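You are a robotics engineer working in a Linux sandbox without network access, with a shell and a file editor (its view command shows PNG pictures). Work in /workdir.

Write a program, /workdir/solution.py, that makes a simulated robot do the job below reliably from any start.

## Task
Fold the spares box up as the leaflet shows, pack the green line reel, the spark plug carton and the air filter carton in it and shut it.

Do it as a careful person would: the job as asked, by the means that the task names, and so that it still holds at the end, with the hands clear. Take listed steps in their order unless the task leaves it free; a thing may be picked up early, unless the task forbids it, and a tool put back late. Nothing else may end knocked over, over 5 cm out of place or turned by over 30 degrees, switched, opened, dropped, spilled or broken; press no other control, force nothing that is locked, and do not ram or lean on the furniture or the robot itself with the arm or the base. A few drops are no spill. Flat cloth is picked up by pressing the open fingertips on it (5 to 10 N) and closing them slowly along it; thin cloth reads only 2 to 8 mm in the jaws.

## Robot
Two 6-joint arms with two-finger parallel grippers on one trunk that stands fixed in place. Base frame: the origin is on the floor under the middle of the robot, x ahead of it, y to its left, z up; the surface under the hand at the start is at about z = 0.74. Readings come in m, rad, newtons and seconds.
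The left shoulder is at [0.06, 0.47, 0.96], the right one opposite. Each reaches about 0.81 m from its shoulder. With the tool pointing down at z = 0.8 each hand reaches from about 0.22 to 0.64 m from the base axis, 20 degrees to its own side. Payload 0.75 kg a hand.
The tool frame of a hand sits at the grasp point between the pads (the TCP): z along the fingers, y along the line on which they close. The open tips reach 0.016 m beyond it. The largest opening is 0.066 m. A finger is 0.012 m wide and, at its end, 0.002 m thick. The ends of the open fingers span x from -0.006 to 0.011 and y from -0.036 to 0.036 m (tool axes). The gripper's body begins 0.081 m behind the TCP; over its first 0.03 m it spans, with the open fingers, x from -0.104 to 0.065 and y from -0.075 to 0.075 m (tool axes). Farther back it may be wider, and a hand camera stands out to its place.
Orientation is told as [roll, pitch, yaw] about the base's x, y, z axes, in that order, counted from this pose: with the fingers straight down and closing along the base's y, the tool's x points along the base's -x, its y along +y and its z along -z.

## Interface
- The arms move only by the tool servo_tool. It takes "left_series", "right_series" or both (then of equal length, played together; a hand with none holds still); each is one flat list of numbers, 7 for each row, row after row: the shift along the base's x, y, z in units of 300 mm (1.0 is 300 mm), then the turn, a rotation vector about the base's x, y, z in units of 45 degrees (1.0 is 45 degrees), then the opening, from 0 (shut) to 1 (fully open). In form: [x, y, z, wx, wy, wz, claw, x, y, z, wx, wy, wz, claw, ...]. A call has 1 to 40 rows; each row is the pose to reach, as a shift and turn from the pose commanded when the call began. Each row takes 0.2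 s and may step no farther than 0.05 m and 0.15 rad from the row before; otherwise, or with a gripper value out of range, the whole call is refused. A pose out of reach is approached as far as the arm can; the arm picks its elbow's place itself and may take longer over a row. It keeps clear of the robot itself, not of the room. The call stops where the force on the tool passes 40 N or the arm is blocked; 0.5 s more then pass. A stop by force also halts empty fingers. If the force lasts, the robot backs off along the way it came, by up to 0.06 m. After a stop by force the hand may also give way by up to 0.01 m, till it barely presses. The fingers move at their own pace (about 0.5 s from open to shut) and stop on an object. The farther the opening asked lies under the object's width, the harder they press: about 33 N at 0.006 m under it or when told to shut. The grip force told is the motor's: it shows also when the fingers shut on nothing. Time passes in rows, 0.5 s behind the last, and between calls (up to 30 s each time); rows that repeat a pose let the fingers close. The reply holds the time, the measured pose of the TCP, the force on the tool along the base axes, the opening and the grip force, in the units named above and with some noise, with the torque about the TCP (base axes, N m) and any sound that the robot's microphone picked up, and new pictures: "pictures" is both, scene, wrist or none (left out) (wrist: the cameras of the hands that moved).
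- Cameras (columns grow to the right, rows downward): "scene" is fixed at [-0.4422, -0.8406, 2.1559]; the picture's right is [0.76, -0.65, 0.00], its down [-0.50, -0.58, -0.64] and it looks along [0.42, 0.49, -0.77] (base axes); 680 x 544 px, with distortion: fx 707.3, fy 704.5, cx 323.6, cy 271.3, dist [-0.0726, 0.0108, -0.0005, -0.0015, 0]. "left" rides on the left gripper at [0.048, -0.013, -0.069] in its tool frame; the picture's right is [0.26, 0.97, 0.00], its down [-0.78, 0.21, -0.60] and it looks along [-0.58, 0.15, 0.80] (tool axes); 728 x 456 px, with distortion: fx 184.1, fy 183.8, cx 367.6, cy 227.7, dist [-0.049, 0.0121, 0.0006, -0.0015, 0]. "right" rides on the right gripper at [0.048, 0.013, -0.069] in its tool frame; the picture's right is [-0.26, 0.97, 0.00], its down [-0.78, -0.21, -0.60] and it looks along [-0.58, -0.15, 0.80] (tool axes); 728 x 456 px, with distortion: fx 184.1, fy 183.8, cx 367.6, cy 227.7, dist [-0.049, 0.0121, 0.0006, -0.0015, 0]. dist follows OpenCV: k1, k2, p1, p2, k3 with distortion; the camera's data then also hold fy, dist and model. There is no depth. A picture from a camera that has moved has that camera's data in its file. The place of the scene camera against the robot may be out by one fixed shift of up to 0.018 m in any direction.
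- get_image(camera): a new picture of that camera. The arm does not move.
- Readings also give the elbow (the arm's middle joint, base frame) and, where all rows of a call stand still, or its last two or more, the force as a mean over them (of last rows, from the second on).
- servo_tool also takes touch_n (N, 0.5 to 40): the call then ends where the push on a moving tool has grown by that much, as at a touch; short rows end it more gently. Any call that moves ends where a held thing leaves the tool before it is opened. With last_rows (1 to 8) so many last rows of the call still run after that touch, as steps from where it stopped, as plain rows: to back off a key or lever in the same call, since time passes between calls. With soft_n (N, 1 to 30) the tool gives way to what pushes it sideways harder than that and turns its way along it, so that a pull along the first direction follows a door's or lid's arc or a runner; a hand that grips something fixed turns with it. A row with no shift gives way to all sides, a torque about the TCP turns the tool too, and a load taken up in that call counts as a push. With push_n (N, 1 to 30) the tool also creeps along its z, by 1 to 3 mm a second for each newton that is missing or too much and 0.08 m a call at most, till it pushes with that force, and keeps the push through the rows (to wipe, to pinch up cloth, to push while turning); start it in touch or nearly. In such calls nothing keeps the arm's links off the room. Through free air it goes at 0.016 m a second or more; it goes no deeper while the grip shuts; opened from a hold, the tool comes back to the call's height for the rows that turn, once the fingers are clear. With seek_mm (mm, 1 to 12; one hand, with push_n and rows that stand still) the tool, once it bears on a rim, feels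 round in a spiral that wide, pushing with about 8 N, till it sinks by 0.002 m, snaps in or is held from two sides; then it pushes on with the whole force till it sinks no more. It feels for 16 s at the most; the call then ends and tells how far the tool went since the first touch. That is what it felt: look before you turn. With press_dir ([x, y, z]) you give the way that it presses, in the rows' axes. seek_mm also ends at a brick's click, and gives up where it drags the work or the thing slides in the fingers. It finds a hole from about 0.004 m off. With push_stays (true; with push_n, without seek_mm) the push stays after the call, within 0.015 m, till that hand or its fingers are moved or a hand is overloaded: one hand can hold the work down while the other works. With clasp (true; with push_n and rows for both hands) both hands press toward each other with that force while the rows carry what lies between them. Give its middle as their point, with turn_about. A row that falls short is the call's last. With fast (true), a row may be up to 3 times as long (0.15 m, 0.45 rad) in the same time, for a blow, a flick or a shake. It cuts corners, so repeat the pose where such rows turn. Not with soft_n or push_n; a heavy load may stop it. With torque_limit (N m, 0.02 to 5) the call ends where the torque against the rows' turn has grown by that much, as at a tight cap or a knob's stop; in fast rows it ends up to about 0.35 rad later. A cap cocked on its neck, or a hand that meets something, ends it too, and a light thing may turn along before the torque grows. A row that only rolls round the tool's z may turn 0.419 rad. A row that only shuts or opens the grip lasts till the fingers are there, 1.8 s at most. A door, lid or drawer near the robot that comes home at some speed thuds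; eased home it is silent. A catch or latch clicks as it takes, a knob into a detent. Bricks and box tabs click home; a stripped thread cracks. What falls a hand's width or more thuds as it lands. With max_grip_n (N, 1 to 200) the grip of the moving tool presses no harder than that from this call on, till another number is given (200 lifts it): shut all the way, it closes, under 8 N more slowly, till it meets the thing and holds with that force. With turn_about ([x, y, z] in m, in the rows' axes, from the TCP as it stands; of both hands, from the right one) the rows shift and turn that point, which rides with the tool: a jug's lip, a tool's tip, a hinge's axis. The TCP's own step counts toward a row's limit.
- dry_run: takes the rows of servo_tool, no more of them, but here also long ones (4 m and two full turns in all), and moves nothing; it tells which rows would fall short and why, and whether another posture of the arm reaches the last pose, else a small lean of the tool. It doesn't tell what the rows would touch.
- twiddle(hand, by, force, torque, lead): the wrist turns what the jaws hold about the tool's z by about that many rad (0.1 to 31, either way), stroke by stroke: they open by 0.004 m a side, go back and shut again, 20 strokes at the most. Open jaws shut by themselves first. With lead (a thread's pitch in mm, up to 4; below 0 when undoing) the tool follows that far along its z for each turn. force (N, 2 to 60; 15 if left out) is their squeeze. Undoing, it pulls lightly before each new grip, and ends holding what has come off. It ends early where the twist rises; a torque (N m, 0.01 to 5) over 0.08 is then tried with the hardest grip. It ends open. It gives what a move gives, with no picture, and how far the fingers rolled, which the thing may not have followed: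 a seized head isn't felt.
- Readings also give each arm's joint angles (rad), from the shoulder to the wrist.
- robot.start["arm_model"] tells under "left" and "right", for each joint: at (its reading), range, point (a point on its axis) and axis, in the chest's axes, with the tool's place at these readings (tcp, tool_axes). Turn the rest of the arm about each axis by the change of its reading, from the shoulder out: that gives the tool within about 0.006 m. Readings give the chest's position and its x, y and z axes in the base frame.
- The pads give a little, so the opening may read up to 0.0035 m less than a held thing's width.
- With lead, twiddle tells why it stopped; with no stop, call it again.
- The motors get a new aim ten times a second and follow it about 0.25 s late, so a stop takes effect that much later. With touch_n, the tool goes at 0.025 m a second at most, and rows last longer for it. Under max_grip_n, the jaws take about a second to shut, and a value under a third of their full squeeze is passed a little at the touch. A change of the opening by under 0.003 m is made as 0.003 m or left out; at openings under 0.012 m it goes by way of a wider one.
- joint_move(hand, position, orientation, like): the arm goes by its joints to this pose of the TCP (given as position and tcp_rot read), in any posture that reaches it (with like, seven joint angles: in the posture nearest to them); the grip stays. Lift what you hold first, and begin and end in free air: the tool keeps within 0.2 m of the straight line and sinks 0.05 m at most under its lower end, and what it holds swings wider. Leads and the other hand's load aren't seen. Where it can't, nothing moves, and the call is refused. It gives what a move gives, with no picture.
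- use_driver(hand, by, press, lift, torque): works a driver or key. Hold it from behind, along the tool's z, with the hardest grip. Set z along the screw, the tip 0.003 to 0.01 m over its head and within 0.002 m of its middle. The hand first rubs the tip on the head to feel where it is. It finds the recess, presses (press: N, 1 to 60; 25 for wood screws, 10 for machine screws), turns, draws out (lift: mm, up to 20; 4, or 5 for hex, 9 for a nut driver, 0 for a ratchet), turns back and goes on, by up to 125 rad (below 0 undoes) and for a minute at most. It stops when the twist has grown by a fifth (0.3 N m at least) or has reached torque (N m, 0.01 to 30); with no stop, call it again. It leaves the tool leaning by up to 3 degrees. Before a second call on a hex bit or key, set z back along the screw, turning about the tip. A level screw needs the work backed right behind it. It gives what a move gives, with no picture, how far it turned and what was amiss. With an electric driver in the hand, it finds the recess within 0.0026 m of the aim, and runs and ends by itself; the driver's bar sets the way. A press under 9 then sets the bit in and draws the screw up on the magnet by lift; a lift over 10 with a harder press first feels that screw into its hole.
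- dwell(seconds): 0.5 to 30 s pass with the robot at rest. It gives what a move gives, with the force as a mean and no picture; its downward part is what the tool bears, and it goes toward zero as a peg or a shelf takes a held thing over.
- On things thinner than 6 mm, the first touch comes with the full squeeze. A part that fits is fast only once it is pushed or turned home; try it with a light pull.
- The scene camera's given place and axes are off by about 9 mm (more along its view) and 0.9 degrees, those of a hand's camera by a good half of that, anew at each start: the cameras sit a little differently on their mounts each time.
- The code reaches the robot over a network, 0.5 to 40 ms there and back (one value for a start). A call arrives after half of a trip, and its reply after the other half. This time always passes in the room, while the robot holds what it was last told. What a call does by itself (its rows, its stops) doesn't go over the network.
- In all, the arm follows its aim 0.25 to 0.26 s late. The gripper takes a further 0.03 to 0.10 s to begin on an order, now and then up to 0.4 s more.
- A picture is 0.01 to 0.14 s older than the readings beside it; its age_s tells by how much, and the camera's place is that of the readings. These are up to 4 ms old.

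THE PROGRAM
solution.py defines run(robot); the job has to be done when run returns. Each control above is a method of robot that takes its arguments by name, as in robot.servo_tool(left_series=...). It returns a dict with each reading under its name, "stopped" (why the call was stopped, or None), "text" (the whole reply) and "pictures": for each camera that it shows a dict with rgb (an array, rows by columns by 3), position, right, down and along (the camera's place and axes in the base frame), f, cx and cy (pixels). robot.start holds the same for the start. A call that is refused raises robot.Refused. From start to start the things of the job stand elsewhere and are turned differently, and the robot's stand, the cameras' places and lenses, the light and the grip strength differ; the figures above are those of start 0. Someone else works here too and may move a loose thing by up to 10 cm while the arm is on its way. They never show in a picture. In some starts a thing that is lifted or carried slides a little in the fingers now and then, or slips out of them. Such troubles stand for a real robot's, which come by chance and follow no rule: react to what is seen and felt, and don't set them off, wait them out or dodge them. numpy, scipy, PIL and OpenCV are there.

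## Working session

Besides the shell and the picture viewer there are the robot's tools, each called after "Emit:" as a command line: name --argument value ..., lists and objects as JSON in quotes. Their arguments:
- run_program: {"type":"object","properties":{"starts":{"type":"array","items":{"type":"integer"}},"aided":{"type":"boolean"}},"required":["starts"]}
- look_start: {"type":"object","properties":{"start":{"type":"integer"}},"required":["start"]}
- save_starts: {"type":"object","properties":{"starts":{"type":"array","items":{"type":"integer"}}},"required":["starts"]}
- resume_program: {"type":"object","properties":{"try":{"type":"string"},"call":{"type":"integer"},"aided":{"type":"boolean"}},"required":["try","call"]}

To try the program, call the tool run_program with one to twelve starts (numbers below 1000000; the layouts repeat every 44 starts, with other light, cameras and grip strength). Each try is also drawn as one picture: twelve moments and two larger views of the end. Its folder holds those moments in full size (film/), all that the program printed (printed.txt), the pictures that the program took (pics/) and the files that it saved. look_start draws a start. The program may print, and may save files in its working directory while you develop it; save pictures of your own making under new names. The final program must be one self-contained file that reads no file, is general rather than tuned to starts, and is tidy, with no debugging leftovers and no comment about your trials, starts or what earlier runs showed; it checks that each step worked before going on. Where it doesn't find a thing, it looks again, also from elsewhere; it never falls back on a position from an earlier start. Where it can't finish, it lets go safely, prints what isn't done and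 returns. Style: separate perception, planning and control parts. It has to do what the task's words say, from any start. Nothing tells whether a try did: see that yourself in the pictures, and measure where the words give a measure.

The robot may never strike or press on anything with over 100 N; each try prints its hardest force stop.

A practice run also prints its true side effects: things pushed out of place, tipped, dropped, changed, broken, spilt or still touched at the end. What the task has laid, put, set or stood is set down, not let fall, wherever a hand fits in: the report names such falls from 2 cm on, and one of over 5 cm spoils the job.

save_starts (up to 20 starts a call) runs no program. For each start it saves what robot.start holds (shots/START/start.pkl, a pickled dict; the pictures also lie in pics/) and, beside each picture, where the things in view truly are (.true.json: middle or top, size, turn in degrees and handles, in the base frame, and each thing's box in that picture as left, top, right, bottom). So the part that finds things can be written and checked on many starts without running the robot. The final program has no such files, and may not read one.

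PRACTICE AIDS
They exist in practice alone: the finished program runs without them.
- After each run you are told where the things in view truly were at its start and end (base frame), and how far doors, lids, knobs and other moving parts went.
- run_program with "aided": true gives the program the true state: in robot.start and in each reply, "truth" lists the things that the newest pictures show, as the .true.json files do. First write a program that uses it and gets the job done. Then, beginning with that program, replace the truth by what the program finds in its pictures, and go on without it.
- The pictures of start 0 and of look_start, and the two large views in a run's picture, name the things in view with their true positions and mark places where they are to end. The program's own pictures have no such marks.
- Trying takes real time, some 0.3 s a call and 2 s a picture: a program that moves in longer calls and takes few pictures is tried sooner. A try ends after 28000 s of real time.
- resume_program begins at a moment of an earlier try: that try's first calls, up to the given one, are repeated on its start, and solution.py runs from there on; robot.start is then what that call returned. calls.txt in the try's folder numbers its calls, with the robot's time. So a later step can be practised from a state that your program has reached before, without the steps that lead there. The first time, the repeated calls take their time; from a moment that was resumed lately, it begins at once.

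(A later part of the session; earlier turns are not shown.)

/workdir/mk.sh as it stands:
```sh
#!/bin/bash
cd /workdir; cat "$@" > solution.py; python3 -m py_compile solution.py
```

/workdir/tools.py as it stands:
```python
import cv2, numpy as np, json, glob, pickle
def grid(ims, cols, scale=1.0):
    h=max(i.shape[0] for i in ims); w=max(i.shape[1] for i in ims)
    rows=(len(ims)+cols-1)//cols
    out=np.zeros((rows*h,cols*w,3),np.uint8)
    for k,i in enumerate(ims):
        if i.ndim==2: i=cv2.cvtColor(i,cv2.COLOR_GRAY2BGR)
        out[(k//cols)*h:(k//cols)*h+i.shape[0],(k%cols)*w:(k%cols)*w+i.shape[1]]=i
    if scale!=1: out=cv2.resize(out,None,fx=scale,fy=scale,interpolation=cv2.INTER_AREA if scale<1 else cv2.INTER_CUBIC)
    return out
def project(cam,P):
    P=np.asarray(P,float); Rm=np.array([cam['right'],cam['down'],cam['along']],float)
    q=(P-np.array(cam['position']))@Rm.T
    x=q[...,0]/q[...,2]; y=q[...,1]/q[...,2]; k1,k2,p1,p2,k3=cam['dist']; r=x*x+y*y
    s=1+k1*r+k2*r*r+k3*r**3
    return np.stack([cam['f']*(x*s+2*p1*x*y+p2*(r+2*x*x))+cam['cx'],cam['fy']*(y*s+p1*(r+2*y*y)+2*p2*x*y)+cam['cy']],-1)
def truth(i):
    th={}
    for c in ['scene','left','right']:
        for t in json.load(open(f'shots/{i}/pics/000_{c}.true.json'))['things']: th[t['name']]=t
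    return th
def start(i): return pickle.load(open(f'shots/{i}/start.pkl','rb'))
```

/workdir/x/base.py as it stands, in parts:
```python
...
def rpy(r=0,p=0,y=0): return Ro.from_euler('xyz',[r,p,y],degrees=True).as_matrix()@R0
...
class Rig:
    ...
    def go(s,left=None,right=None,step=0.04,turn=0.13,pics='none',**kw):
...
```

View /workdir/v/a.png

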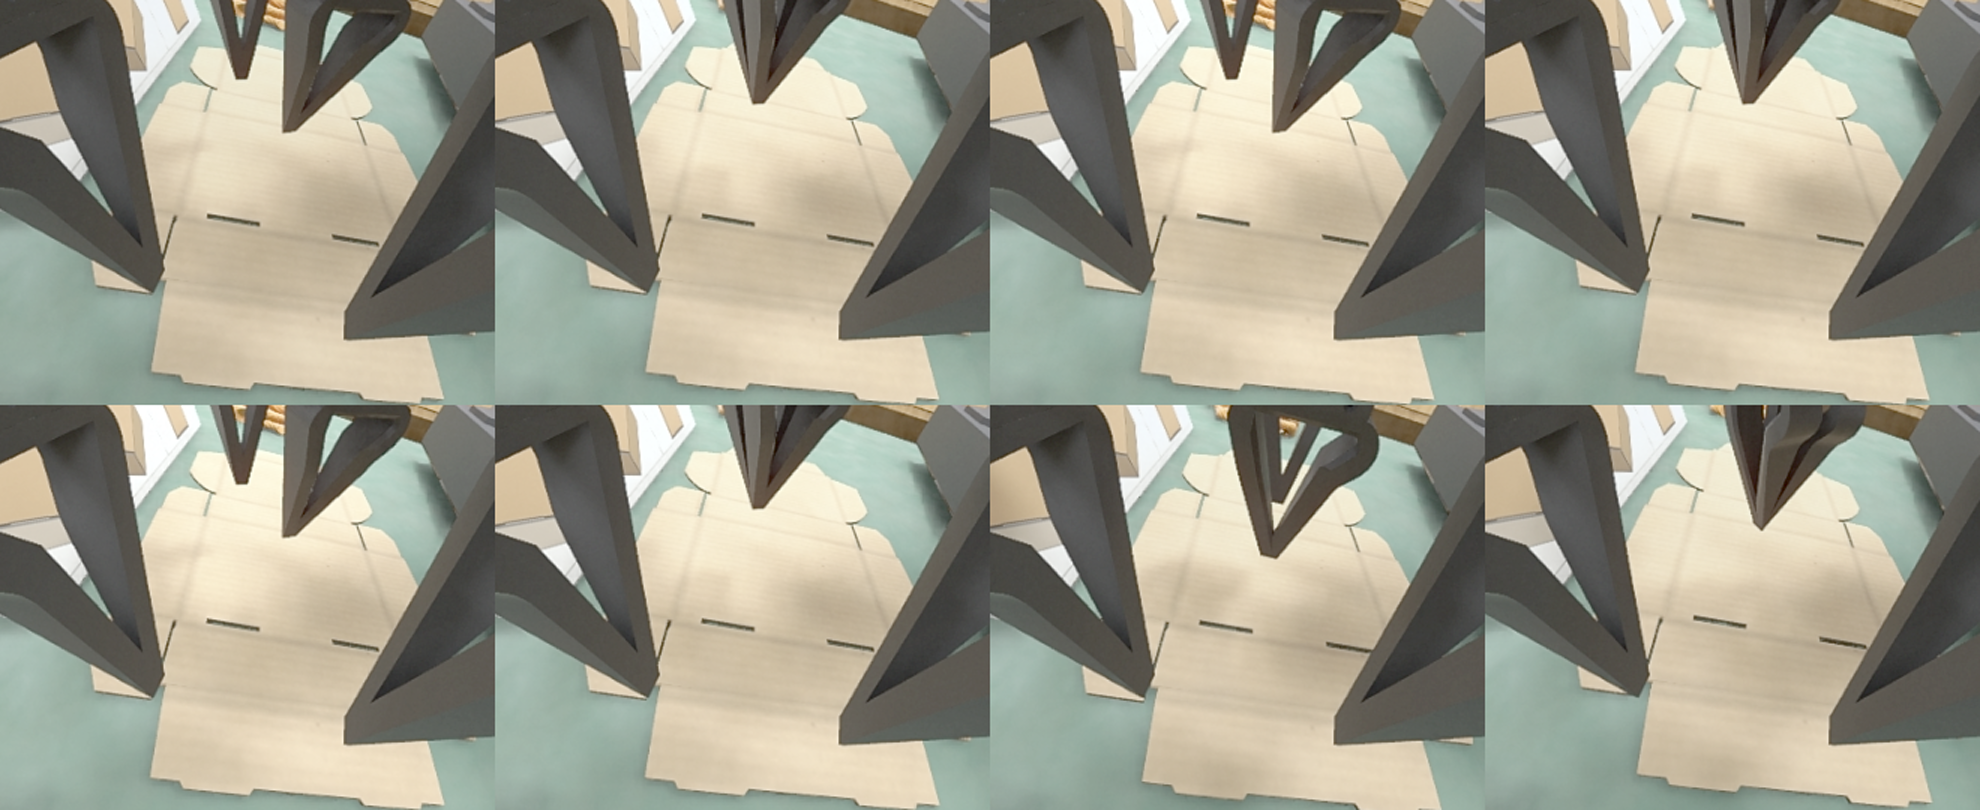

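View /workdir/v/b.png

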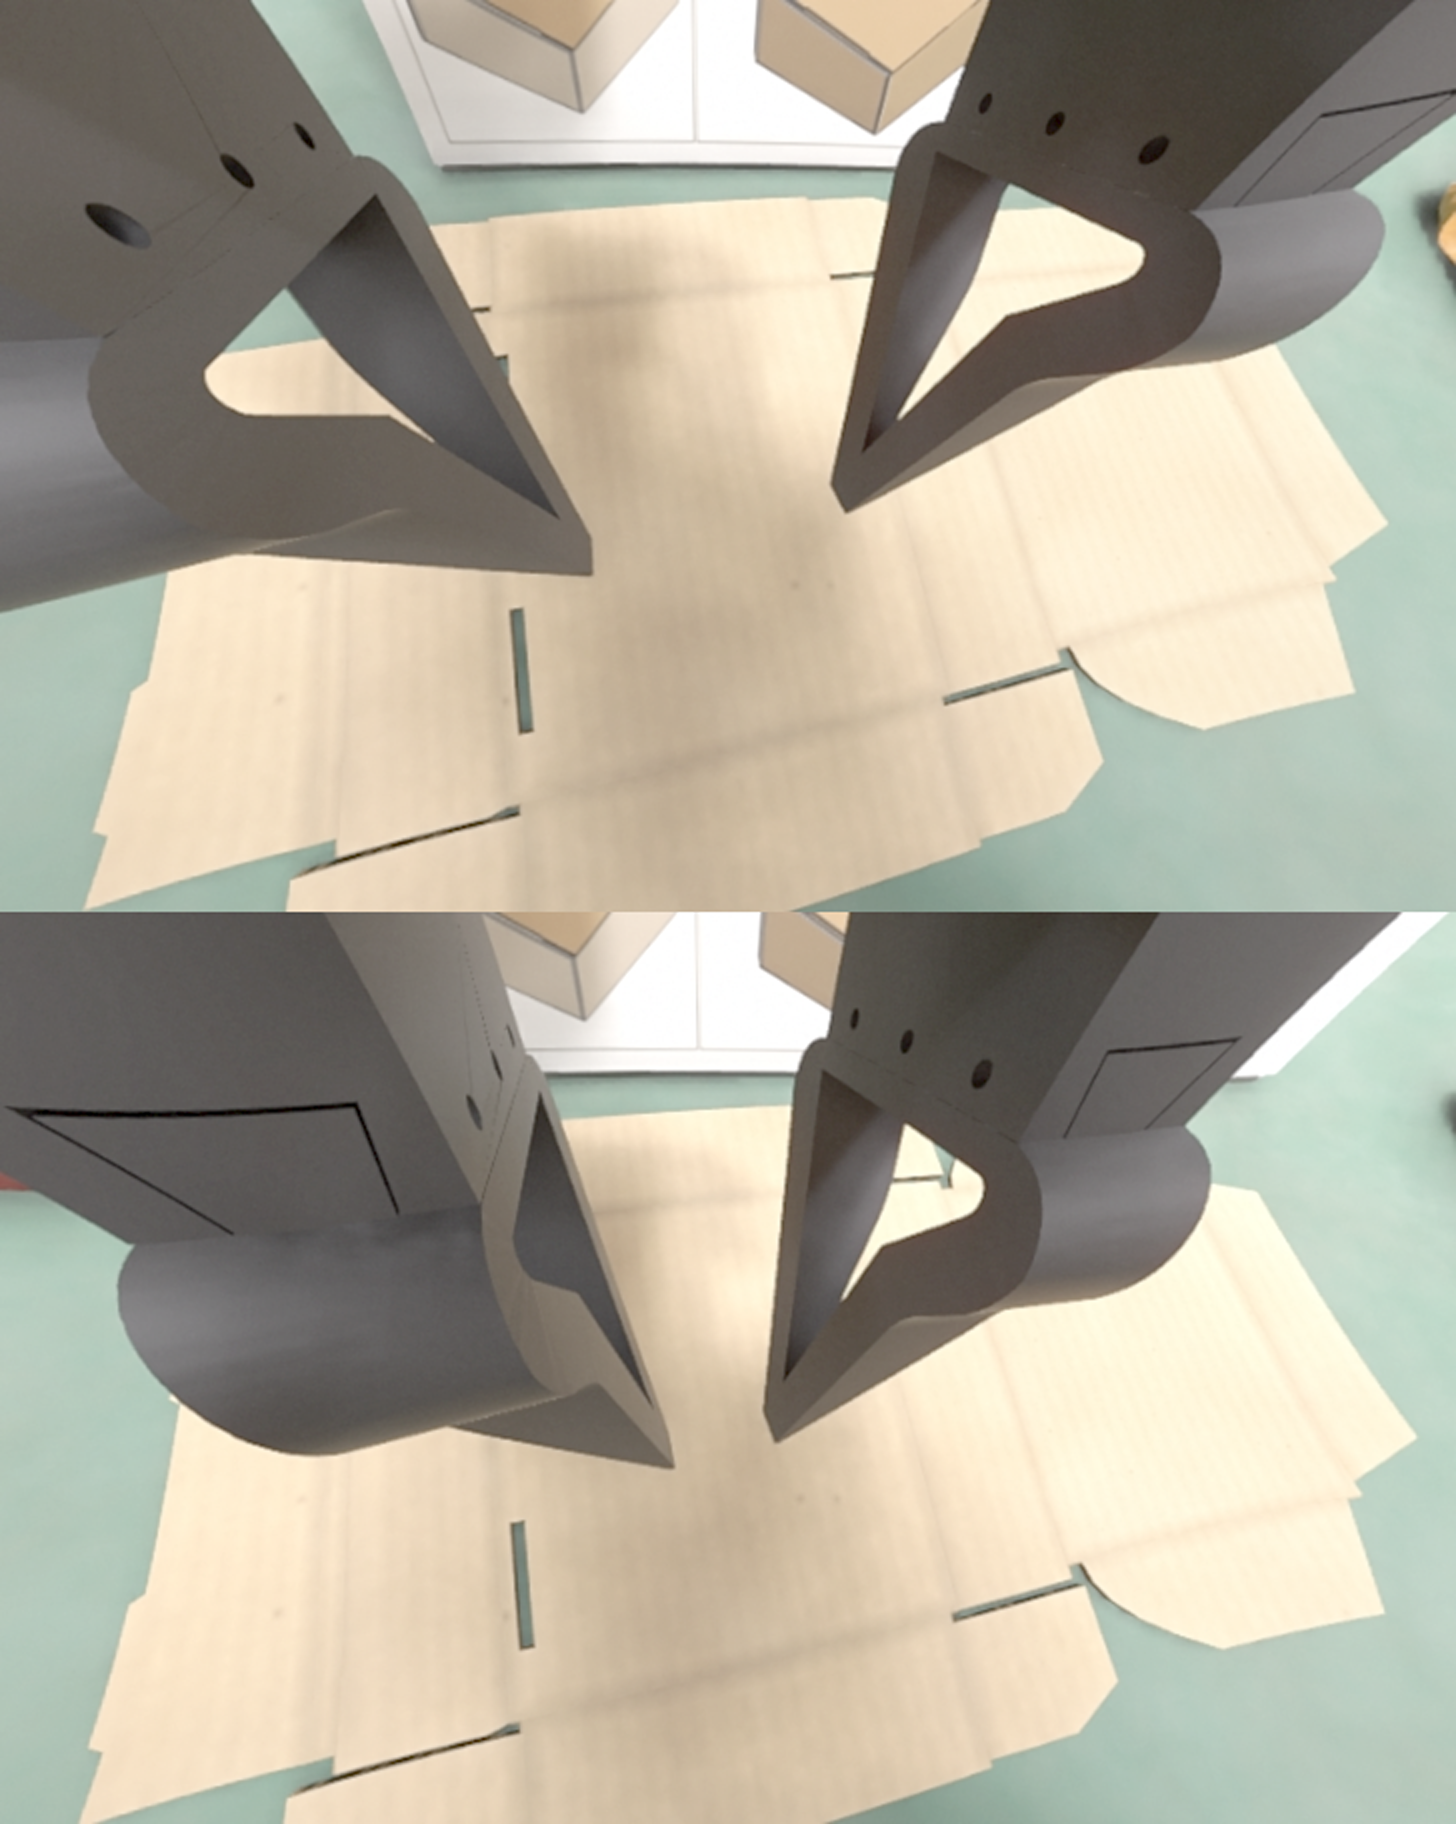

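```bash
cd /workdir; cat > tri.py <<'E'
from tools import *
from scipy.spatial.transform import Rotation as Ro
np.set_printoptions(precision=1,suppress=True)
L=pickle.load(open('runs/005_start4/log.pkl','rb'))
r=L[0]; c=r['pictures']['right']; R=Ro.from_euler('xyz',r['right_tcp_rot']).as_matrix()@np.diag([-1,1,-1])
Rc=R.T@np.array([c['right'],c['down'],c['along']]).T; print(np.round(Rc,4).tolist(), R.T@(c['position']-r['right_position'])*1000)
K=np.array([[c['f'],0,c['cx']],[0,c['fy'],c['cy']],[0,0,1]])
def ray(p):
    p=np.array([727-(p[0]-.5)/2,455-(p[1]%912-.5)/2]); q=cv2.undistortPoints(p[None,None],K,c['dist'])[0,0]; return Rc@np.r_[q,1]
w=[L[0]['right_width']*500,L[2]['right_width']*500]; print(w)
for n,s,a,b in [('Ltip',1,(592,575),(674,1467)),('Lapex',1,(559,518),(651,1407)),('Ltop',1,(376,196),(542,1092)),('Lkink',1,(390,416),(575,1291)),('Lokink',1,(405,510),(598,1384)),('Lknuck',1,(103,337),(483,1204)),('Lhole3',1,(118,225),(474,1110)),
  ('Rtip',-1,(847,512),(776,1441)),('Rfar',-1,(832,485),(764,1412)),('Rapex',-1,(864,452),(785,1381)),('Rtop',-1,(935,152),(823,1070)),('Rkink',-1,(1006,317),(884,1247)),('Rokink',-1,(1030,383),(905,1322)),('Rknuck',-1,(1193,210),(1018,1141)),('Rhole3',-1,(1154,149),(982,1073)),('Rhole1',-1,(985,103),(855,1018)),('Rout',-1,(1360,190),(1183,1126)),('Rsq',-1,(1322,116),(1108,1051))]:
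    A=np.zeros((3,3)); B=np.zeros(3)
    for p,h in zip((a,b),w):
        d=ray(p); d/=np.linalg.norm(d); M=np.eye(3)-np.outer(d,d); A+=M; B+=M@(np.array([48,13,-69])-[0,s*h,0])
    print(n,np.linalg.solve(A,B))
E
python3 tri.py
```

```text
[[-0.2567, -0.7754, -0.5769], [0.9665, -0.2056, -0.1538], [0.0007, -0.5971, 0.8022]] [ 48.8  12.4 -68.9]
[33.0, 13.0]
Ltip [12.3  2.  17.9]
Lapex [4.6 3.9 1.1]
Ltop [-12.8   7.9 -53.2]
Lkink [ 13.3   7.7 -40.8]
Lokink [ 22.9   7.  -35.9]
Lknuck [ 22.7   9.  -56.9]
Lhole3 [ 15.5   9.1 -60. ]
Rtip [12.2  1.3 18.1]
Rfar [ 3.3  1.5 18.1]
Rapex [ 6.  -0.7  0.2]
Rtop [-14.9  -7.1 -52.2]
Rkink [ 13.3  -6.  -39.6]
Rokink [ 22.7  -5.2 -35.2]
Rknuck [ 22.3  -7.  -56.3]
Rhole3 [ 15.6  -6.7 -59.3]
Rhole1 [ -8.6  -7.  -59.2]
Rout [ 24.4 -22.  -56.8]
Rsq [ 22.9  -9.5 -62.2]
```

```bash
cd /workdir
mkdir -p src; cat > src/geom.py <<'E'
import numpy as np
import cv2
from scipy.spatial.transform import Rotation

MM = 1e-3
UP = np.array([0., 0., 1.])


def vec(*values):
    return np.array(values, float)


def unit(v):
    return v / np.linalg.norm(v)


def rot(rotvec):
    return cv2.Rodrigues(np.asarray(rotvec, float))[0]


def rotvec(matrix):
    return Rotation.from_matrix(matrix).as_rotvec()


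def frame(rotation=np.eye(3), origin=(0, 0, 0)):
    out = np.eye(4)
    out[:3, :3], out[:3, 3] = rotation, origin
    return out


def apply(transform, points):
    return np.asarray(points, float) @ transform[:3, :3].T + transform[:3, 3]


def inverse(transform):
    return frame(transform[:3, :3].T, -transform[:3, :3].T @ transform[:3, 3])


def turn_about(point, rotation_vector):
    rotation = rot(rotation_vector)
    return frame(rotation, point - rotation @ point)


# The blank, in mm: x across, y towards the front wall, z up from the card's mid-plane.
CARD = 2.7


def both_halves(half):
    return half + [(-x, y) for x, y in reversed(half)]


def blank_panels():
    """name -> (parent, point on the crease, direction away from the crease, outline)."""
    panels = {
        'base': (None, None, None, both_halves([(81.5, -71.6), (81.5, 71.6)])),
        'front': ('base', (0, 71.6), (0, 1), both_halves([(81.5, 71.6), (81.5, 116.5)])),
        'top': ('front', (0, 116.5), (0, 1), both_halves([(78.5, 116.5), (78.5, 123.5)])),
        'inner': ('top', (0, 123.5), (0, 1), both_halves(
            [(78.5, 123.5), (77, 165), (62, 165), (60.5, 168), (30.5, 168), (29, 165)])),
        'back': ('base', (0, -71.6), (0, -1), both_halves([(81.5, -116.5), (81.5, -71.6)])),
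        'lid': ('back', (0, -116.5), (0, -1), both_halves([(79, -249.5), (79, -243), (77, -243), (77, -116.5)])),
        'flap': ('lid', (0, -249.5), (0, -1), both_halves([(61.5, -286.3), (73, -249.5)])),
    }
    for s in (1, -1):
        def mirror(points):
            return [(s * x, y) for x, y in points][::s]
        panels['side', s] = ('base', (s * 81.5, 0), (s, 0), mirror(
            [(81.5, -68.3), (127, -68.3), (127, 68.3), (81.5, 68.3)]))
        panels['front ear', s] = (('side', s), (0, 68.3), (0, 1), mirror(
            [(83.5, 68.3), (126, 68.3), (126, 106), (116, 125.3), (83.5, 125.3)]))
        panels['back ear', s] = (('side', s), (0, -68.3), (0, -1), mirror(
            [(83.5, -119), (116, -119), (126, -100), (126, -68.3), (83.5, -68.3)]))
        panels['wing', s] = ('lid', (s * 77, 0), (s, 0), mirror(
            [(77, -243), (115, -228), (115, -162), (108, -147), (99, -134), (88, -125), (77, -121)]))
    return panels


PANELS = blank_panels()


def panel_frames(angles):
    """Each panel's flat coordinates -> box frame (m), for crease angles in degrees."""
    frames = {}
    for name, (parent, point, away, _) in PANELS.items():
        if parent is None:
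            frames[name] = np.eye(4)
        else:
            axis = vec(away[1], -away[0], 0) * np.radians(angles.get(name, 0))
            frames[name] = frames[parent] @ turn_about(vec(*point, 0) * MM, axis)
    return frames
E
cat > src/percep.py <<'E'


class View:
    """One picture, undistorted, with colour cues."""

    def __init__(self, picture):
        self.K = np.array([[picture['f'], 0, picture['cx']], [0, picture['fy'], picture['cy']], [0, 0, 1.]])
        axes = np.array([picture['right'], picture['down'], picture['along']], float).T
        u, _, vt = np.linalg.svd(axes)
        self.pose = frame(u @ vt, picture['position'])
        self.rgb = cv2.undistort(np.ascontiguousarray(picture['rgb']), self.K, np.array(picture['dist'], float))
        self.size = self.rgb.shape[:2]
        self.colour = cv2.GaussianBlur(self.rgb.astype(np.float32), (0, 0), 0.7)

    def project(self, points):
        depth = np.maximum(points[..., 2:], 1e-3)
        return points[..., :2] / depth * self.K[[0, 1], [0, 1]] + self.K[:2, 2]

    def ray(self, pixels):
        xy = (np.asarray(pixels, float) - self.K[:2, 2]) / self.K[[0, 1], [0, 1]]
        return np.concatenate([xy, np.ones_like(xy[..., :1])], -1)

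    def sample(self, pixels, image=None):
        pixels = np.asarray(pixels, np.float32)
        return cv2.remap(self.colour if image is None else image, pixels[..., 0], pixels[..., 1], cv2.INTER_LINEAR)

    def inside(self, pixels, margin=0):
        return np.all((pixels >= margin) & (pixels < vec(*self.size[::-1]) - 1 - margin), -1)


def warmth(colour):
    """Above 0 on card, below 0 on the green table."""
    return (colour[..., 0] - colour[..., 1]) / (colour[..., 1] + 25)


def outline_samples(spacing=4.):
    """Points along every panel's outline (flat, m) with the outline's direction and panel index."""
    points, along, owner = [], [], []
    for index, (_, _, _, outline) in enumerate(PANELS.values()):
        corners = np.array(outline, float)
        for a, b in zip(corners, np.roll(corners, -1, 0)):
            count = int(np.linalg.norm(b - a) / spacing)
            for k in range(count):
                points.append([*(a + (b - a) * (k + .5) / count), 0])
                along.append([*unit(b - a), 0])
                owner.append(index)
    return np.array(points) * MM, np.array(along), np.array(owner)


OUTLINE = outline_samples()


def fill(mask, view, polygon, value=1):
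    """Draws a polygon given in camera coordinates, clipped in front of the lens."""
    near, kept = 0.012, []
    for a, b in zip(polygon, np.roll(polygon, -1, 0)):
        if a[2] >= near:
            kept.append(a)
        if (a[2] >= near) != (b[2] >= near):
            kept.append(a + (b - a) * (near - a[2]) / (b[2] - a[2]))
    if len(kept) > 2:
        cv2.fillPoly(mask, [np.round(view.project(np.array(kept)) * 8).astype(np.int32)], value, shift=3)


def card_mask(view, box_in_camera, angles):
    mask = np.zeros(view.size, np.uint8)
    for name, place in panel_frames(angles).items():
        outline = np.array(PANELS[name][3], float)
        for height in (-CARD / 2, 0, CARD / 2):
            fill(mask, view, apply(box_in_camera @ place, np.c_[outline, np.full(len(outline), height)] * MM))
    return mask


def place_points(box_in_camera, angles, points, owner):
    frames = np.array([box_in_camera @ f for f in panel_frames(angles).values()])[owner]
    return np.einsum('nij,nj->ni', frames[:, :3, :3], points) + frames[:, :3, 3]


def silhouette(view, box_in_camera, angles):
    """Model points on the card's outer contour, with their pixels and outward image normals."""
    points, along, owner = OUTLINE
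    mid = place_points(box_in_camera, angles, points, owner)
    pixels = view.project(mid)
    tangent = view.project(place_points(box_in_camera, angles, points + along * 1e-4, owner)) - pixels
    normal = tangent[:, ::-1] * (1, -1) / (np.linalg.norm(tangent, axis=1, keepdims=True) + 1e-9)
    inward = np.c_[-along[:, 1], along[:, 0], along[:, 2]]
    body = view.project(place_points(box_in_camera, angles, points + inward * 1e-3, owner)) - pixels
    normal *= -np.sign(np.sum(body * normal, 1, keepdims=True))
    lift = view.project(place_points(box_in_camera, angles, points + UP * CARD * MM / 2, owner)) - pixels
    face = np.sign(np.sum(lift * normal, 1, keepdims=True))
    points, pixels = points + face * UP * CARD * MM / 2, pixels + face * lift
    keep = view.inside(pixels, 5) & (mid[:, 2] > 0.02)
    if keep.any():
        mask = card_mask(view, box_in_camera, angles).astype(np.float32)
        keep &= view.sample(pixels[:, None] + normal[:, None] * vec(2.5, 4)[:, None], mask).max(1) < 0.3
    return points[keep], owner[keep], pixels[keep], normal[keep]


def find_card_edges(view, pixels, normal, reach):
    """Offset along each normal of the nearest card-to-table border, and whether one was found."""
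    steps = np.arange(-reach - 4, reach + 4.1, 0.5)
    colour = view.sample(pixels[:, None] + normal[:, None] * steps[:, None])
    warm, light = warmth(colour), colour[..., 1]
    red = colour[..., 0] - colour[..., 1]
    inner, outer = slice(2, -14), slice(14, -2)
    good = ((warm[:, inner] > -0.005) & (warm[:, outer] < -0.06) & (light[:, inner] > 45) & (light[:, outer] > 35)
            & (colour[:, inner, 0] > 1.12 * colour[:, inner, 2]))
    middle = (red[:, inner] + red[:, outer]) / 2
    before, after = red[:, 8:-8] - middle, red[:, 9:-7] - middle
    good &= (before >= 0) & (after < 0)
    offset = steps[8:-8] + 0.5 * before / np.maximum(before - after, 1e-3)
    best = np.argmin(np.where(good, np.abs(offset), 1e3), 1)
    rows = np.arange(len(best))
    return offset[rows, best], good[rows, best]


def robust_step(residual, jacobian, scale, prior_residual):
    """One reweighted Gauss-Newton step; parameters are in units of their prior spread."""
    weight = np.ones(len(residual))
    for _ in range(6):
        normal = (jacobian.T * weight) @ jacobian / scale ** 2 + np.eye(jacobian.shape[1])
        step = np.linalg.solve(normal, (jacobian.T * weight) @ residual / scale ** 2 - prior_residual)
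        weight = 1 / (1 + ((residual - jacobian @ step) / (0.6 * scale)) ** 2) ** 1.5
    return step, np.linalg.inv(normal)


def fit_box(view, model, count, reaches=(24, 16, 10, 6, 4, 3, 2)):
    """Fits model(parameters) -> (box in camera, crease angles) to the card's contour in the picture."""
    x = np.zeros(count)
    for reach in reaches:
        box, angles = model(x)
        points, owner, pixels, normal = silhouette(view, box, angles)
        if len(points) < 8:
            return None
        offset, found = find_card_edges(view, pixels, normal, reach)
        points, owner, pixels, normal, offset = (a[found] for a in (points, owner, pixels, normal, offset))
        if len(points) < 8:
            return None
        start = view.project(place_points(box, angles, points, owner))
        jacobian = np.stack([np.sum((view.project(place_points(*model(x + d), points, owner)) - start) * normal, 1)
                             for d in np.eye(count) * 1e-3], 1) / 1e-3
        step, spread = robust_step(offset, jacobian, max(1., reach / 3), x)
        x = x + step
    misfit = np.abs(offset - jacobian @ step)
    return dict(x=x, spread=spread, support=int((misfit < 1).sum()), rms=float(np.sqrt(np.mean(misfit ** 2))),
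                pixels=pixels + normal * offset[:, None], owner=owner[misfit < 1])
E
cat > t1.py <<'E'
from tools import *
exec(open('src/geom.py').read()+open('src/percep.py').read())
import time
np.set_printoptions(precision=1,suppress=True)
R0=np.diag([-1.,1,-1])
L=pickle.load(open('runs/005_start4/log.pkl','rb'))
box=frame(rot([0,0,np.radians(12.7)]),[.344,-.099,.7414]); ims=[]
for k,r in enumerate(L[:21]):
  for h in ('right','left'):
    if h not in (r.get('pictures') or {}) or (h=='left' and k<19): continue
    v=View(r['pictures'][h]); t=time.time()
    tip=np.array(r[h+'_position'])
    def model(x): return inverse(frame(np.eye(3),x[:3]*.01)@turn_about(tip,x[3:]*.06)@v.pose)@box,{}
    f=fit_box(v,model,6)
    if f is None: print(k,'none'); continue
    Rt=Rotation.from_euler('xyz',r[h+'_tcp_rot']).as_matrix()@R0
    print(k,h,'d',f['x'][:3]*10,'tool',Rt.T@f['x'][:3]*10,'rot',np.degrees(f['x'][3:]*.06),'tool',Rt.T@np.degrees(f['x'][3:]*.06),f['support'],'%.2f %.2fs'%(f['rms'],time.time()-t),np.array(r[h+'_joint angles'])[[0,1,3,4,5,6]])
    im=v.rgb[...,::-1].copy(); im=cv2.resize(im,None,fx=2,fy=2)
    for p in silhouette(v,*model(f['x']))[2]: cv2.circle(im,tuple(np.round(p*2+.5).astype(int)),1,(0,0,255),-1)
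    ims.append(im[::-1,::-1])
cv2.imwrite('v/a.png',grid([ims[0][150:],ims[8][150:]],1))
E
python3 t1.py
```

```text
0 right d [ 4.2 -1.9 -0.8] tool [-3.7 -2.8 -0.8] rot [ 0.7 -1.1  3.5] tool [ 1.1 -1.2 -3.3] 132 0.82 0.04s [0.8 0.9 1.2 0.2 1.5 0.5]
1 right d [ 4.4 -2.7 -1.3] tool [-4.  -3.6 -0.4] rot [ 0.7 -0.9  3.4] tool [ 1.  -1.  -3.3] 118 0.78 0.04s [0.8 0.9 1.2 0.2 1.4 0.5]
2 right d [ 3.7  1.7 -2.9] tool [-4.8  0.8  1. ] rot [ 0.  -0.6  3.9] tool [ 1.7 -0.5 -3.5] 120 0.63 0.04s [0.8 0.9 1.2 0.2 1.4 0.5]
3 right d [ 3.6  1.8 -2.9] tool [-4.8  1.   1. ] rot [ 0.1 -0.6  3.8] tool [ 1.7 -0.6 -3.5] 135 0.70 0.04s [0.8 0.9 1.2 0.2 1.4 0.5]
4 right d [ 4.   0.5 -2.5] tool [-4.7 -0.4  0.6] rot [ 0.3 -0.6  3.7] tool [ 1.5 -0.6 -3.4] 136 0.82 0.04s [0.8 0.9 1.2 0.2 1.4 0.5]
5 right d [ 4.3 -2.3 -1.4] tool [-4.  -3.2 -0.4] rot [ 0.7 -1.   3.5] tool [ 1.1 -1.1 -3.3] 129 0.77 0.04s [0.8 0.9 1.2 0.2 1.4 0.5]
6 right d [ 4.1  1.  -0.3] tool [-4.1  1.   0.3] rot [-1.2 -0.9  3.4] tool [ 1.3 -0.9 -3.4] 144 0.64 0.04s [0.9 0.5 1.5 0.  1.1 0.9]
7 right d [ 8.  -0.2  0.8] tool [-3.8 -6.9 -0.9] rot [ 0.4 -0.3  4.6] tool [ 0.  -0.3 -4.7] 120 0.64 0.04s [ 0.9  0.6  1.5  0.   1.  -0.2]
8 right d [1.8 3.  1.4] tool [-2.7 -2.2 -1.5] rot [ 0.1 -1.1  3.9] tool [ 1.1  0.2 -3.8] 116 0.38 0.04s [ 0.9  0.6  1.5  0.   1.1 -0.9]
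9 right d [2.8 2.  0.2] tool [-1.5 -2.7 -1.6] rot [ 1.3 -0.7  3.4] tool [ 0.9  0.5 -3.5] 122 0.32 0.03s [ 0.8  0.9  1.1  0.3  1.6 -1. ]
10 right d [-1.8  3.4  3.2] tool [-3.6 -0.1 -3.4] rot [-1.3 -1.4  3.4] tool [ 1.1  0.1 -3.7] 110 0.38 0.04s [ 1.   0.5  1.8 -0.5  0.7 -0.4]
11 right d [4.4 0.4 0.2] tool [-4.5  0.3 -0.2] rot [-1.1 -1.2  3.5] tool [ 1.1 -1.2 -3.5] 130 0.74 0.04s [ 0.9  0.6  1.5 -0.   1.   0.9]
12 right d [-0.1 -0.9  1.5] tool [-0.9 -0.3 -1.5] rot [-0.6 -0.1  4.1] tool [-0.1 -0.6 -4.1] 163 0.37 0.04s [ 0.9  0.6  1.5 -0.   1.   2.3]
13 right d [-3.2  0.4  0.6] tool [-1.6 -2.9 -0.6] rot [-0.5  0.1  4.3] tool [-0.4 -0.4 -4.3] 145 0.59 0.04s [ 0.9  0.6  1.6 -0.   1.   3. ]
14 right d [3.2 1.  1.7] tool [-2.   2.6 -1.8] rot [-0.8 -0.2  3.7] tool [ 0.5 -0.8 -3.7] 153 0.52 0.04s [ 0.9  0.6  1.6 -0.   1.   1.5]
15 right d [5.1 4.2 0.1] tool [-6.3 -0.1 -1.9] rot [ 0.3 -0.9  3.5] tool [ 1.4 -0.  -3.4] 202 0.62 0.04s [ 0.7  0.4  1.9  0.2  1.2 -0.2]
16 right d [ 5.1  2.3 -1.4] tool [-5.4 -2.   0.3] rot [-0.1 -0.7  4. ] tool [ 1.1  0.1 -3.9] 89 0.87 0.04s [ 0.7  0.9  0.9  0.1  1.5 -0. ]
17 right d [ 5.7 -1.1 -0.2] tool [-3.7 -4.  -2.1] rot [ 0.4 -1.8  3.5] tool [ 1.   0.2 -3.9] 94 0.35 0.04s [0.9 0.8 1.2 0.5 1.1 0. ]
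19 left d [ -0.9 -12.5  -4.2] tool [-12.5   0.1   4.3] rot [-0.9 -4.5  0.9] tool [-4.5 -1.1 -0.6] 180 0.50 0.04s [ 0.9  0.8  1.1  0.2  1.4 -0.8]
```

View /workdir/v/a.png

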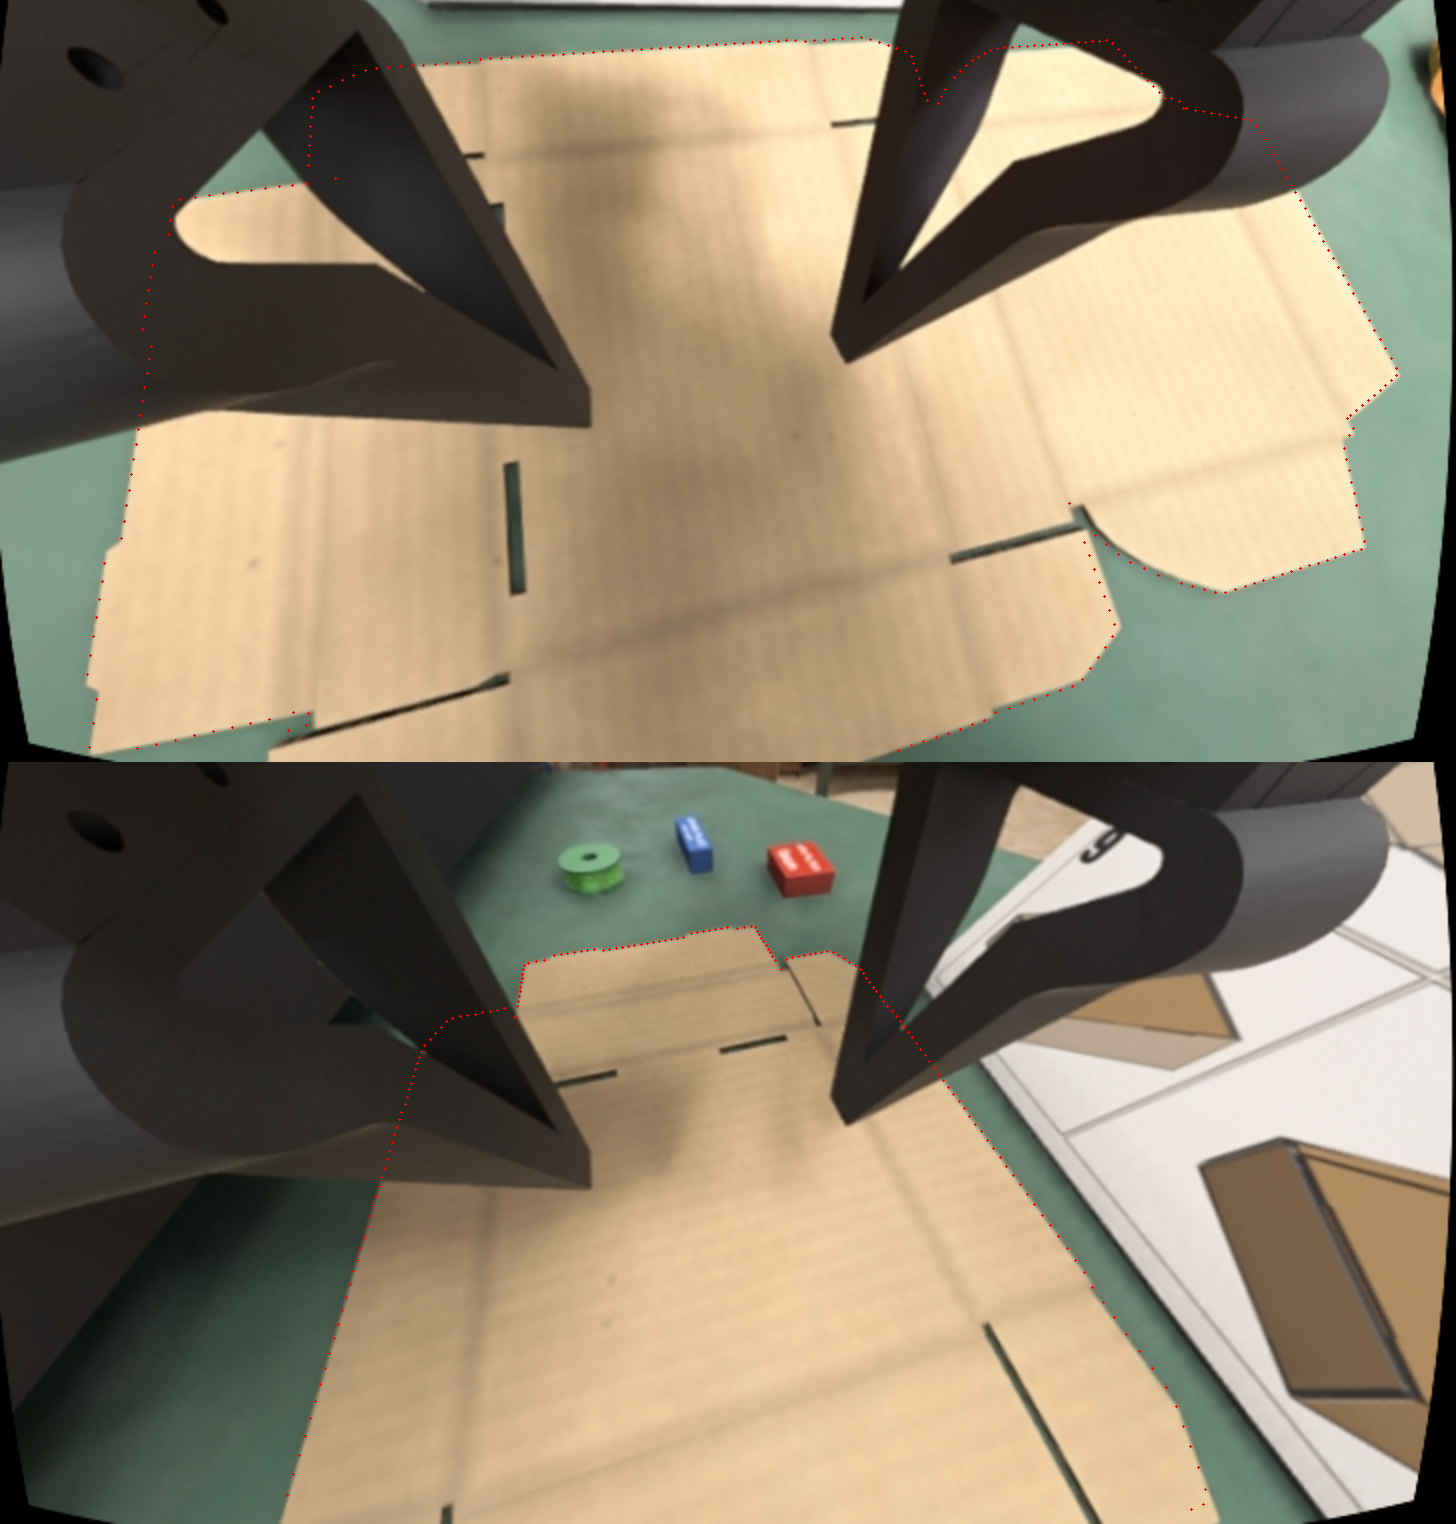

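```bash
cd /workdir; cat > t2.py <<'E'
from tools import *
exec(open('src/geom.py').read()+open('src/percep.py').read())
L=pickle.load(open('runs/005_start4/log.pkl','rb'))[:21]+pickle.load(open('runs/004_start4/log.pkl','rb'))[:7]
box=frame(rot([0,0,np.radians(12.7)]),[.344,-.099,.7414]); 
S=.25
U,V=np.meshgrid(np.arange(0,135,S),np.arange(175,-295,-S))
acc=np.zeros(U.shape+(3,)); W=np.zeros(U.shape)+1e-30
for k,r in enumerate(L):
  for h in ('right','left'):
    if h not in (r.get('pictures') or {}) or (h=='left' and k not in (19,20)): continue
    v=View(r['pictures'][h]); tip=np.array(r[h+'_position'])
    def model(x): return inverse(frame(np.eye(3),x[:3]*.01)@turn_about(tip,x[3:]*.06)@v.pose)@box,{}
    f=fit_box(v,model,6)
    if f is None: continue
    B=model(f['x'])[0]
    dark=cv2.dilate((v.colour.max(2)<70).astype(np.uint8),np.ones((1,1))); dark=cv2.morphologyEx(dark,cv2.MORPH_OPEN,np.ones((9,9))); dark=cv2.dilate(dark,np.ones((15,15)))
    for s in (1,-1):
        P=apply(B,np.stack([U*s,V,0*U+CARD/2],-1)*MM); px=v.project(P)
        ar=np.abs(np.cross(np.gradient(px,axis=0),np.gradient(px,axis=1)))
        w=(v.inside(px,8)&(P[...,2]>.02))*(1-v.sample(px,dark.astype(np.float32)))*ar**2
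        acc+=v.sample(px,v.rgb.astype(np.float32))*w[...,None]; W+=w
im=(acc/W[...,None]).astype(np.uint8)[...,::-1].copy()
for n,p in PANELS.items():
    q=np.array(p[3],float); cv2.polylines(im,[np.round(np.c_[q[:,0]/S,(175-q[:,1])/S]*8).astype(np.int32)],True,(0,0,255),1,shift=3)
cv2.imwrite('v/a.png',grid([im[:520],im[900:1420],im[1360:]],3))
E
python3 t2.py 2>/dev/null
```

```text
(no output)
```

View /workdir/v/a.png

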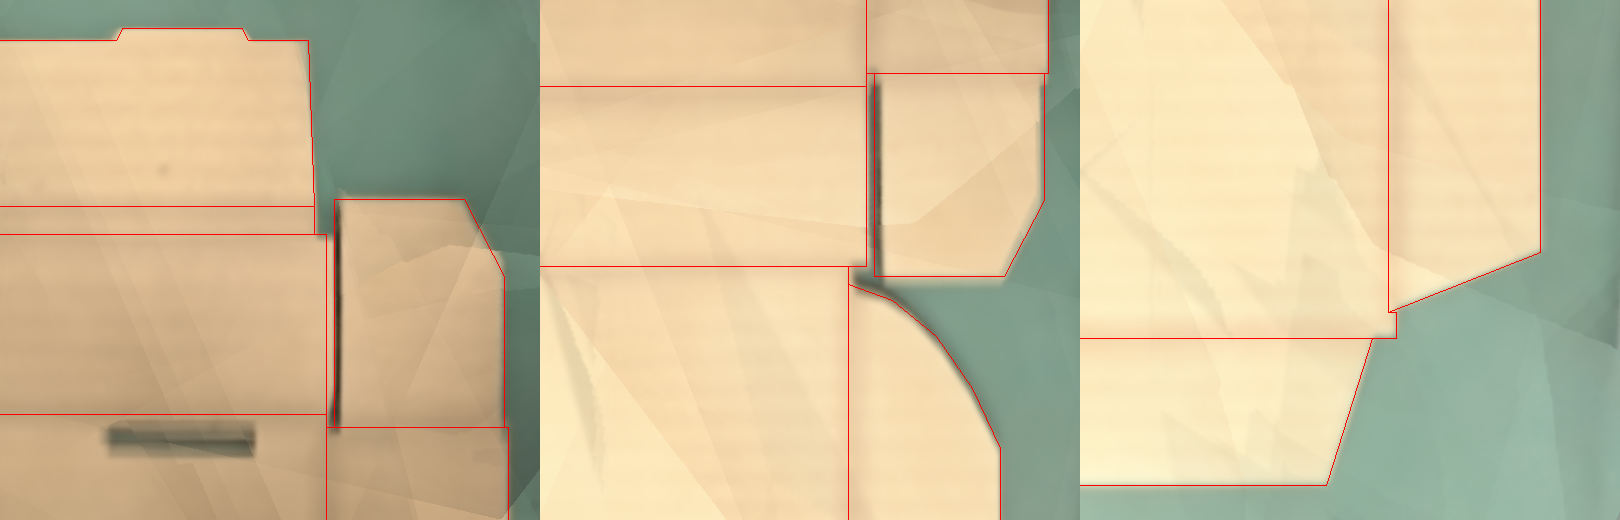

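```bash
cd /workdir; python3 - <<'E'
s=open('src/geom.py').read()
s=s.replace("both_halves([(81.5, 71.6), (81.5, 116.5)])","both_halves([(83, 71.6), (83, 115.5), (79, 115.5), (79, 116.5)])")
s=s.replace("[(78.5, 116.5), (78.5, 123.5)]","[(79, 116.5), (79, 123.5)]").replace("[(78.5, 123.5), (77, 165)","[(79, 123.5), (76.5, 165)")
s=s.replace("[(81.5, -116.5), (81.5, -71.6)]","[(83, -116.5), (83, -71.6)]")
s=s.replace("[(83.5, 68.3), (126, 68.3), (126, 106), (116, 125.3), (83.5, 125.3)]","[(85, 68.3), (126, 68.3), (126, 106), (116, 126.3), (85, 126.3)]")
s=s.replace("[(83.5, -119), (116, -119), (126, -100), (126, -68.3), (83.5, -68.3)]","[(85, -120.3), (116, -120.3), (126, -100), (126, -68.3), (85, -68.3)]")
s=s.replace("(108, -147), (99, -134), (88, -125), (77, -121)","(107.5, -147), (98.5, -135), (88, -126), (77, -122)")
open('src/geom.py','w').write(s)
E
cat > src/kin.py <<'E'


class Kinematics:
    """One arm's six turning joints, from the model that the robot tells."""

    USED = [0, 1, 3, 4, 5, 6]

    def __init__(self, model, chest):
        self.home = np.array(model['at'], float)[self.USED]
        self.limits = np.array(model['range'], float)[self.USED]
        self.points = apply(chest, np.array(model['point'], float)[self.USED])
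        self.axes = np.array([chest[:3, :3] @ unit(np.array(model['axis'][i], float)) for i in self.USED])
        u, _, vt = np.linalg.svd(np.array(model['tool_axes'], float).T)
        self.tool = chest @ frame(u @ vt, model['tcp'])

    def chain(self, q):
        """The tool's pose, and each joint's point and axis."""
        place, points, axes = np.eye(4), [], []
        for point, axis, change in zip(self.points, self.axes, q - self.home):
            points.append(apply(place, point))
            axes.append(place[:3, :3] @ axis)
            place = place @ turn_about(point, axis * change)
        return place @ self.tool, np.array(points), np.array(axes)

    def forward(self, q):
        return self.chain(q)[0]

    def jacobian(self, q):
        pose, points, axes = self.chain(q)
        return pose, np.r_[np.cross(axes, pose[:3, 3] - points).T, axes.T]

    def solve(self, target, q):
        """Joint angles near q for the pose, and the distance by which they miss it."""
        for _ in range(40):
            pose, jacobian = self.jacobian(q)
            error = np.r_[target[:3, 3] - pose[:3, 3], rotvec(target[:3, :3] @ pose[:3, :3].T)]
            if np.abs(error).max() < 1e-5:
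                break
            step = np.linalg.solve(jacobian.T @ jacobian + 1e-5 * np.eye(6), jacobian.T @ error)
            q = np.clip(q + step / max(1., np.abs(step).max() / 0.4), *self.limits.T)
        return q, np.linalg.norm(error[:3]) + 0.1 * np.linalg.norm(error[3:])
E
cat > x/e3.py <<'E'
def run(robot):
    g=Rig(robot); rng=np.random.default_rng(0); out=[]
    K={h:Kinematics(robot.start['arm_model'][h],frame(np.eye(3),robot.start['chest position'])) for h in('left','right')}
    g.go(left=[(A(.33,.2,.88),rpy(-20,0,-60),0)],right=[(A(.36,-.2,.86),rpy(0,10,60),0)])
    q={h:K[h].solve(frame(g.cmd[h][1],g.cmd[h][0]),np.array(g.last[h+'_joint angles'])[K[h].USED])[0] for h in K}
    q0={h:q[h].copy() for h in q}
    for i in range(50):
        amp=[.08,.02,.008][i%3]
        for h in q: q[h]=q0[h]+(q[h]-q0[h])*(.3 if i%3==0 else 1)+rng.uniform(-1,1,6)*amp*A(.6,.6,1,2,2,2)
        T={h:K[h].forward(q[h]) for h in q}
        g.go(**{h:[(T[h][:3,3],T[h][:3,:3])] for h in q},step=.02)
        a=g.last
        if i%5==4: g.go(**{h:[(None,)]*5 for h in q})
        out.append(({h:q[h].copy() for h in q},a,g.last))
    pickle.dump((robot.start['arm_model'],out),open('fr.pkl','wb'))
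E
./mk.sh x/base.py src/geom.py src/kin.py x/e3.py
```

```text
(no output)
```

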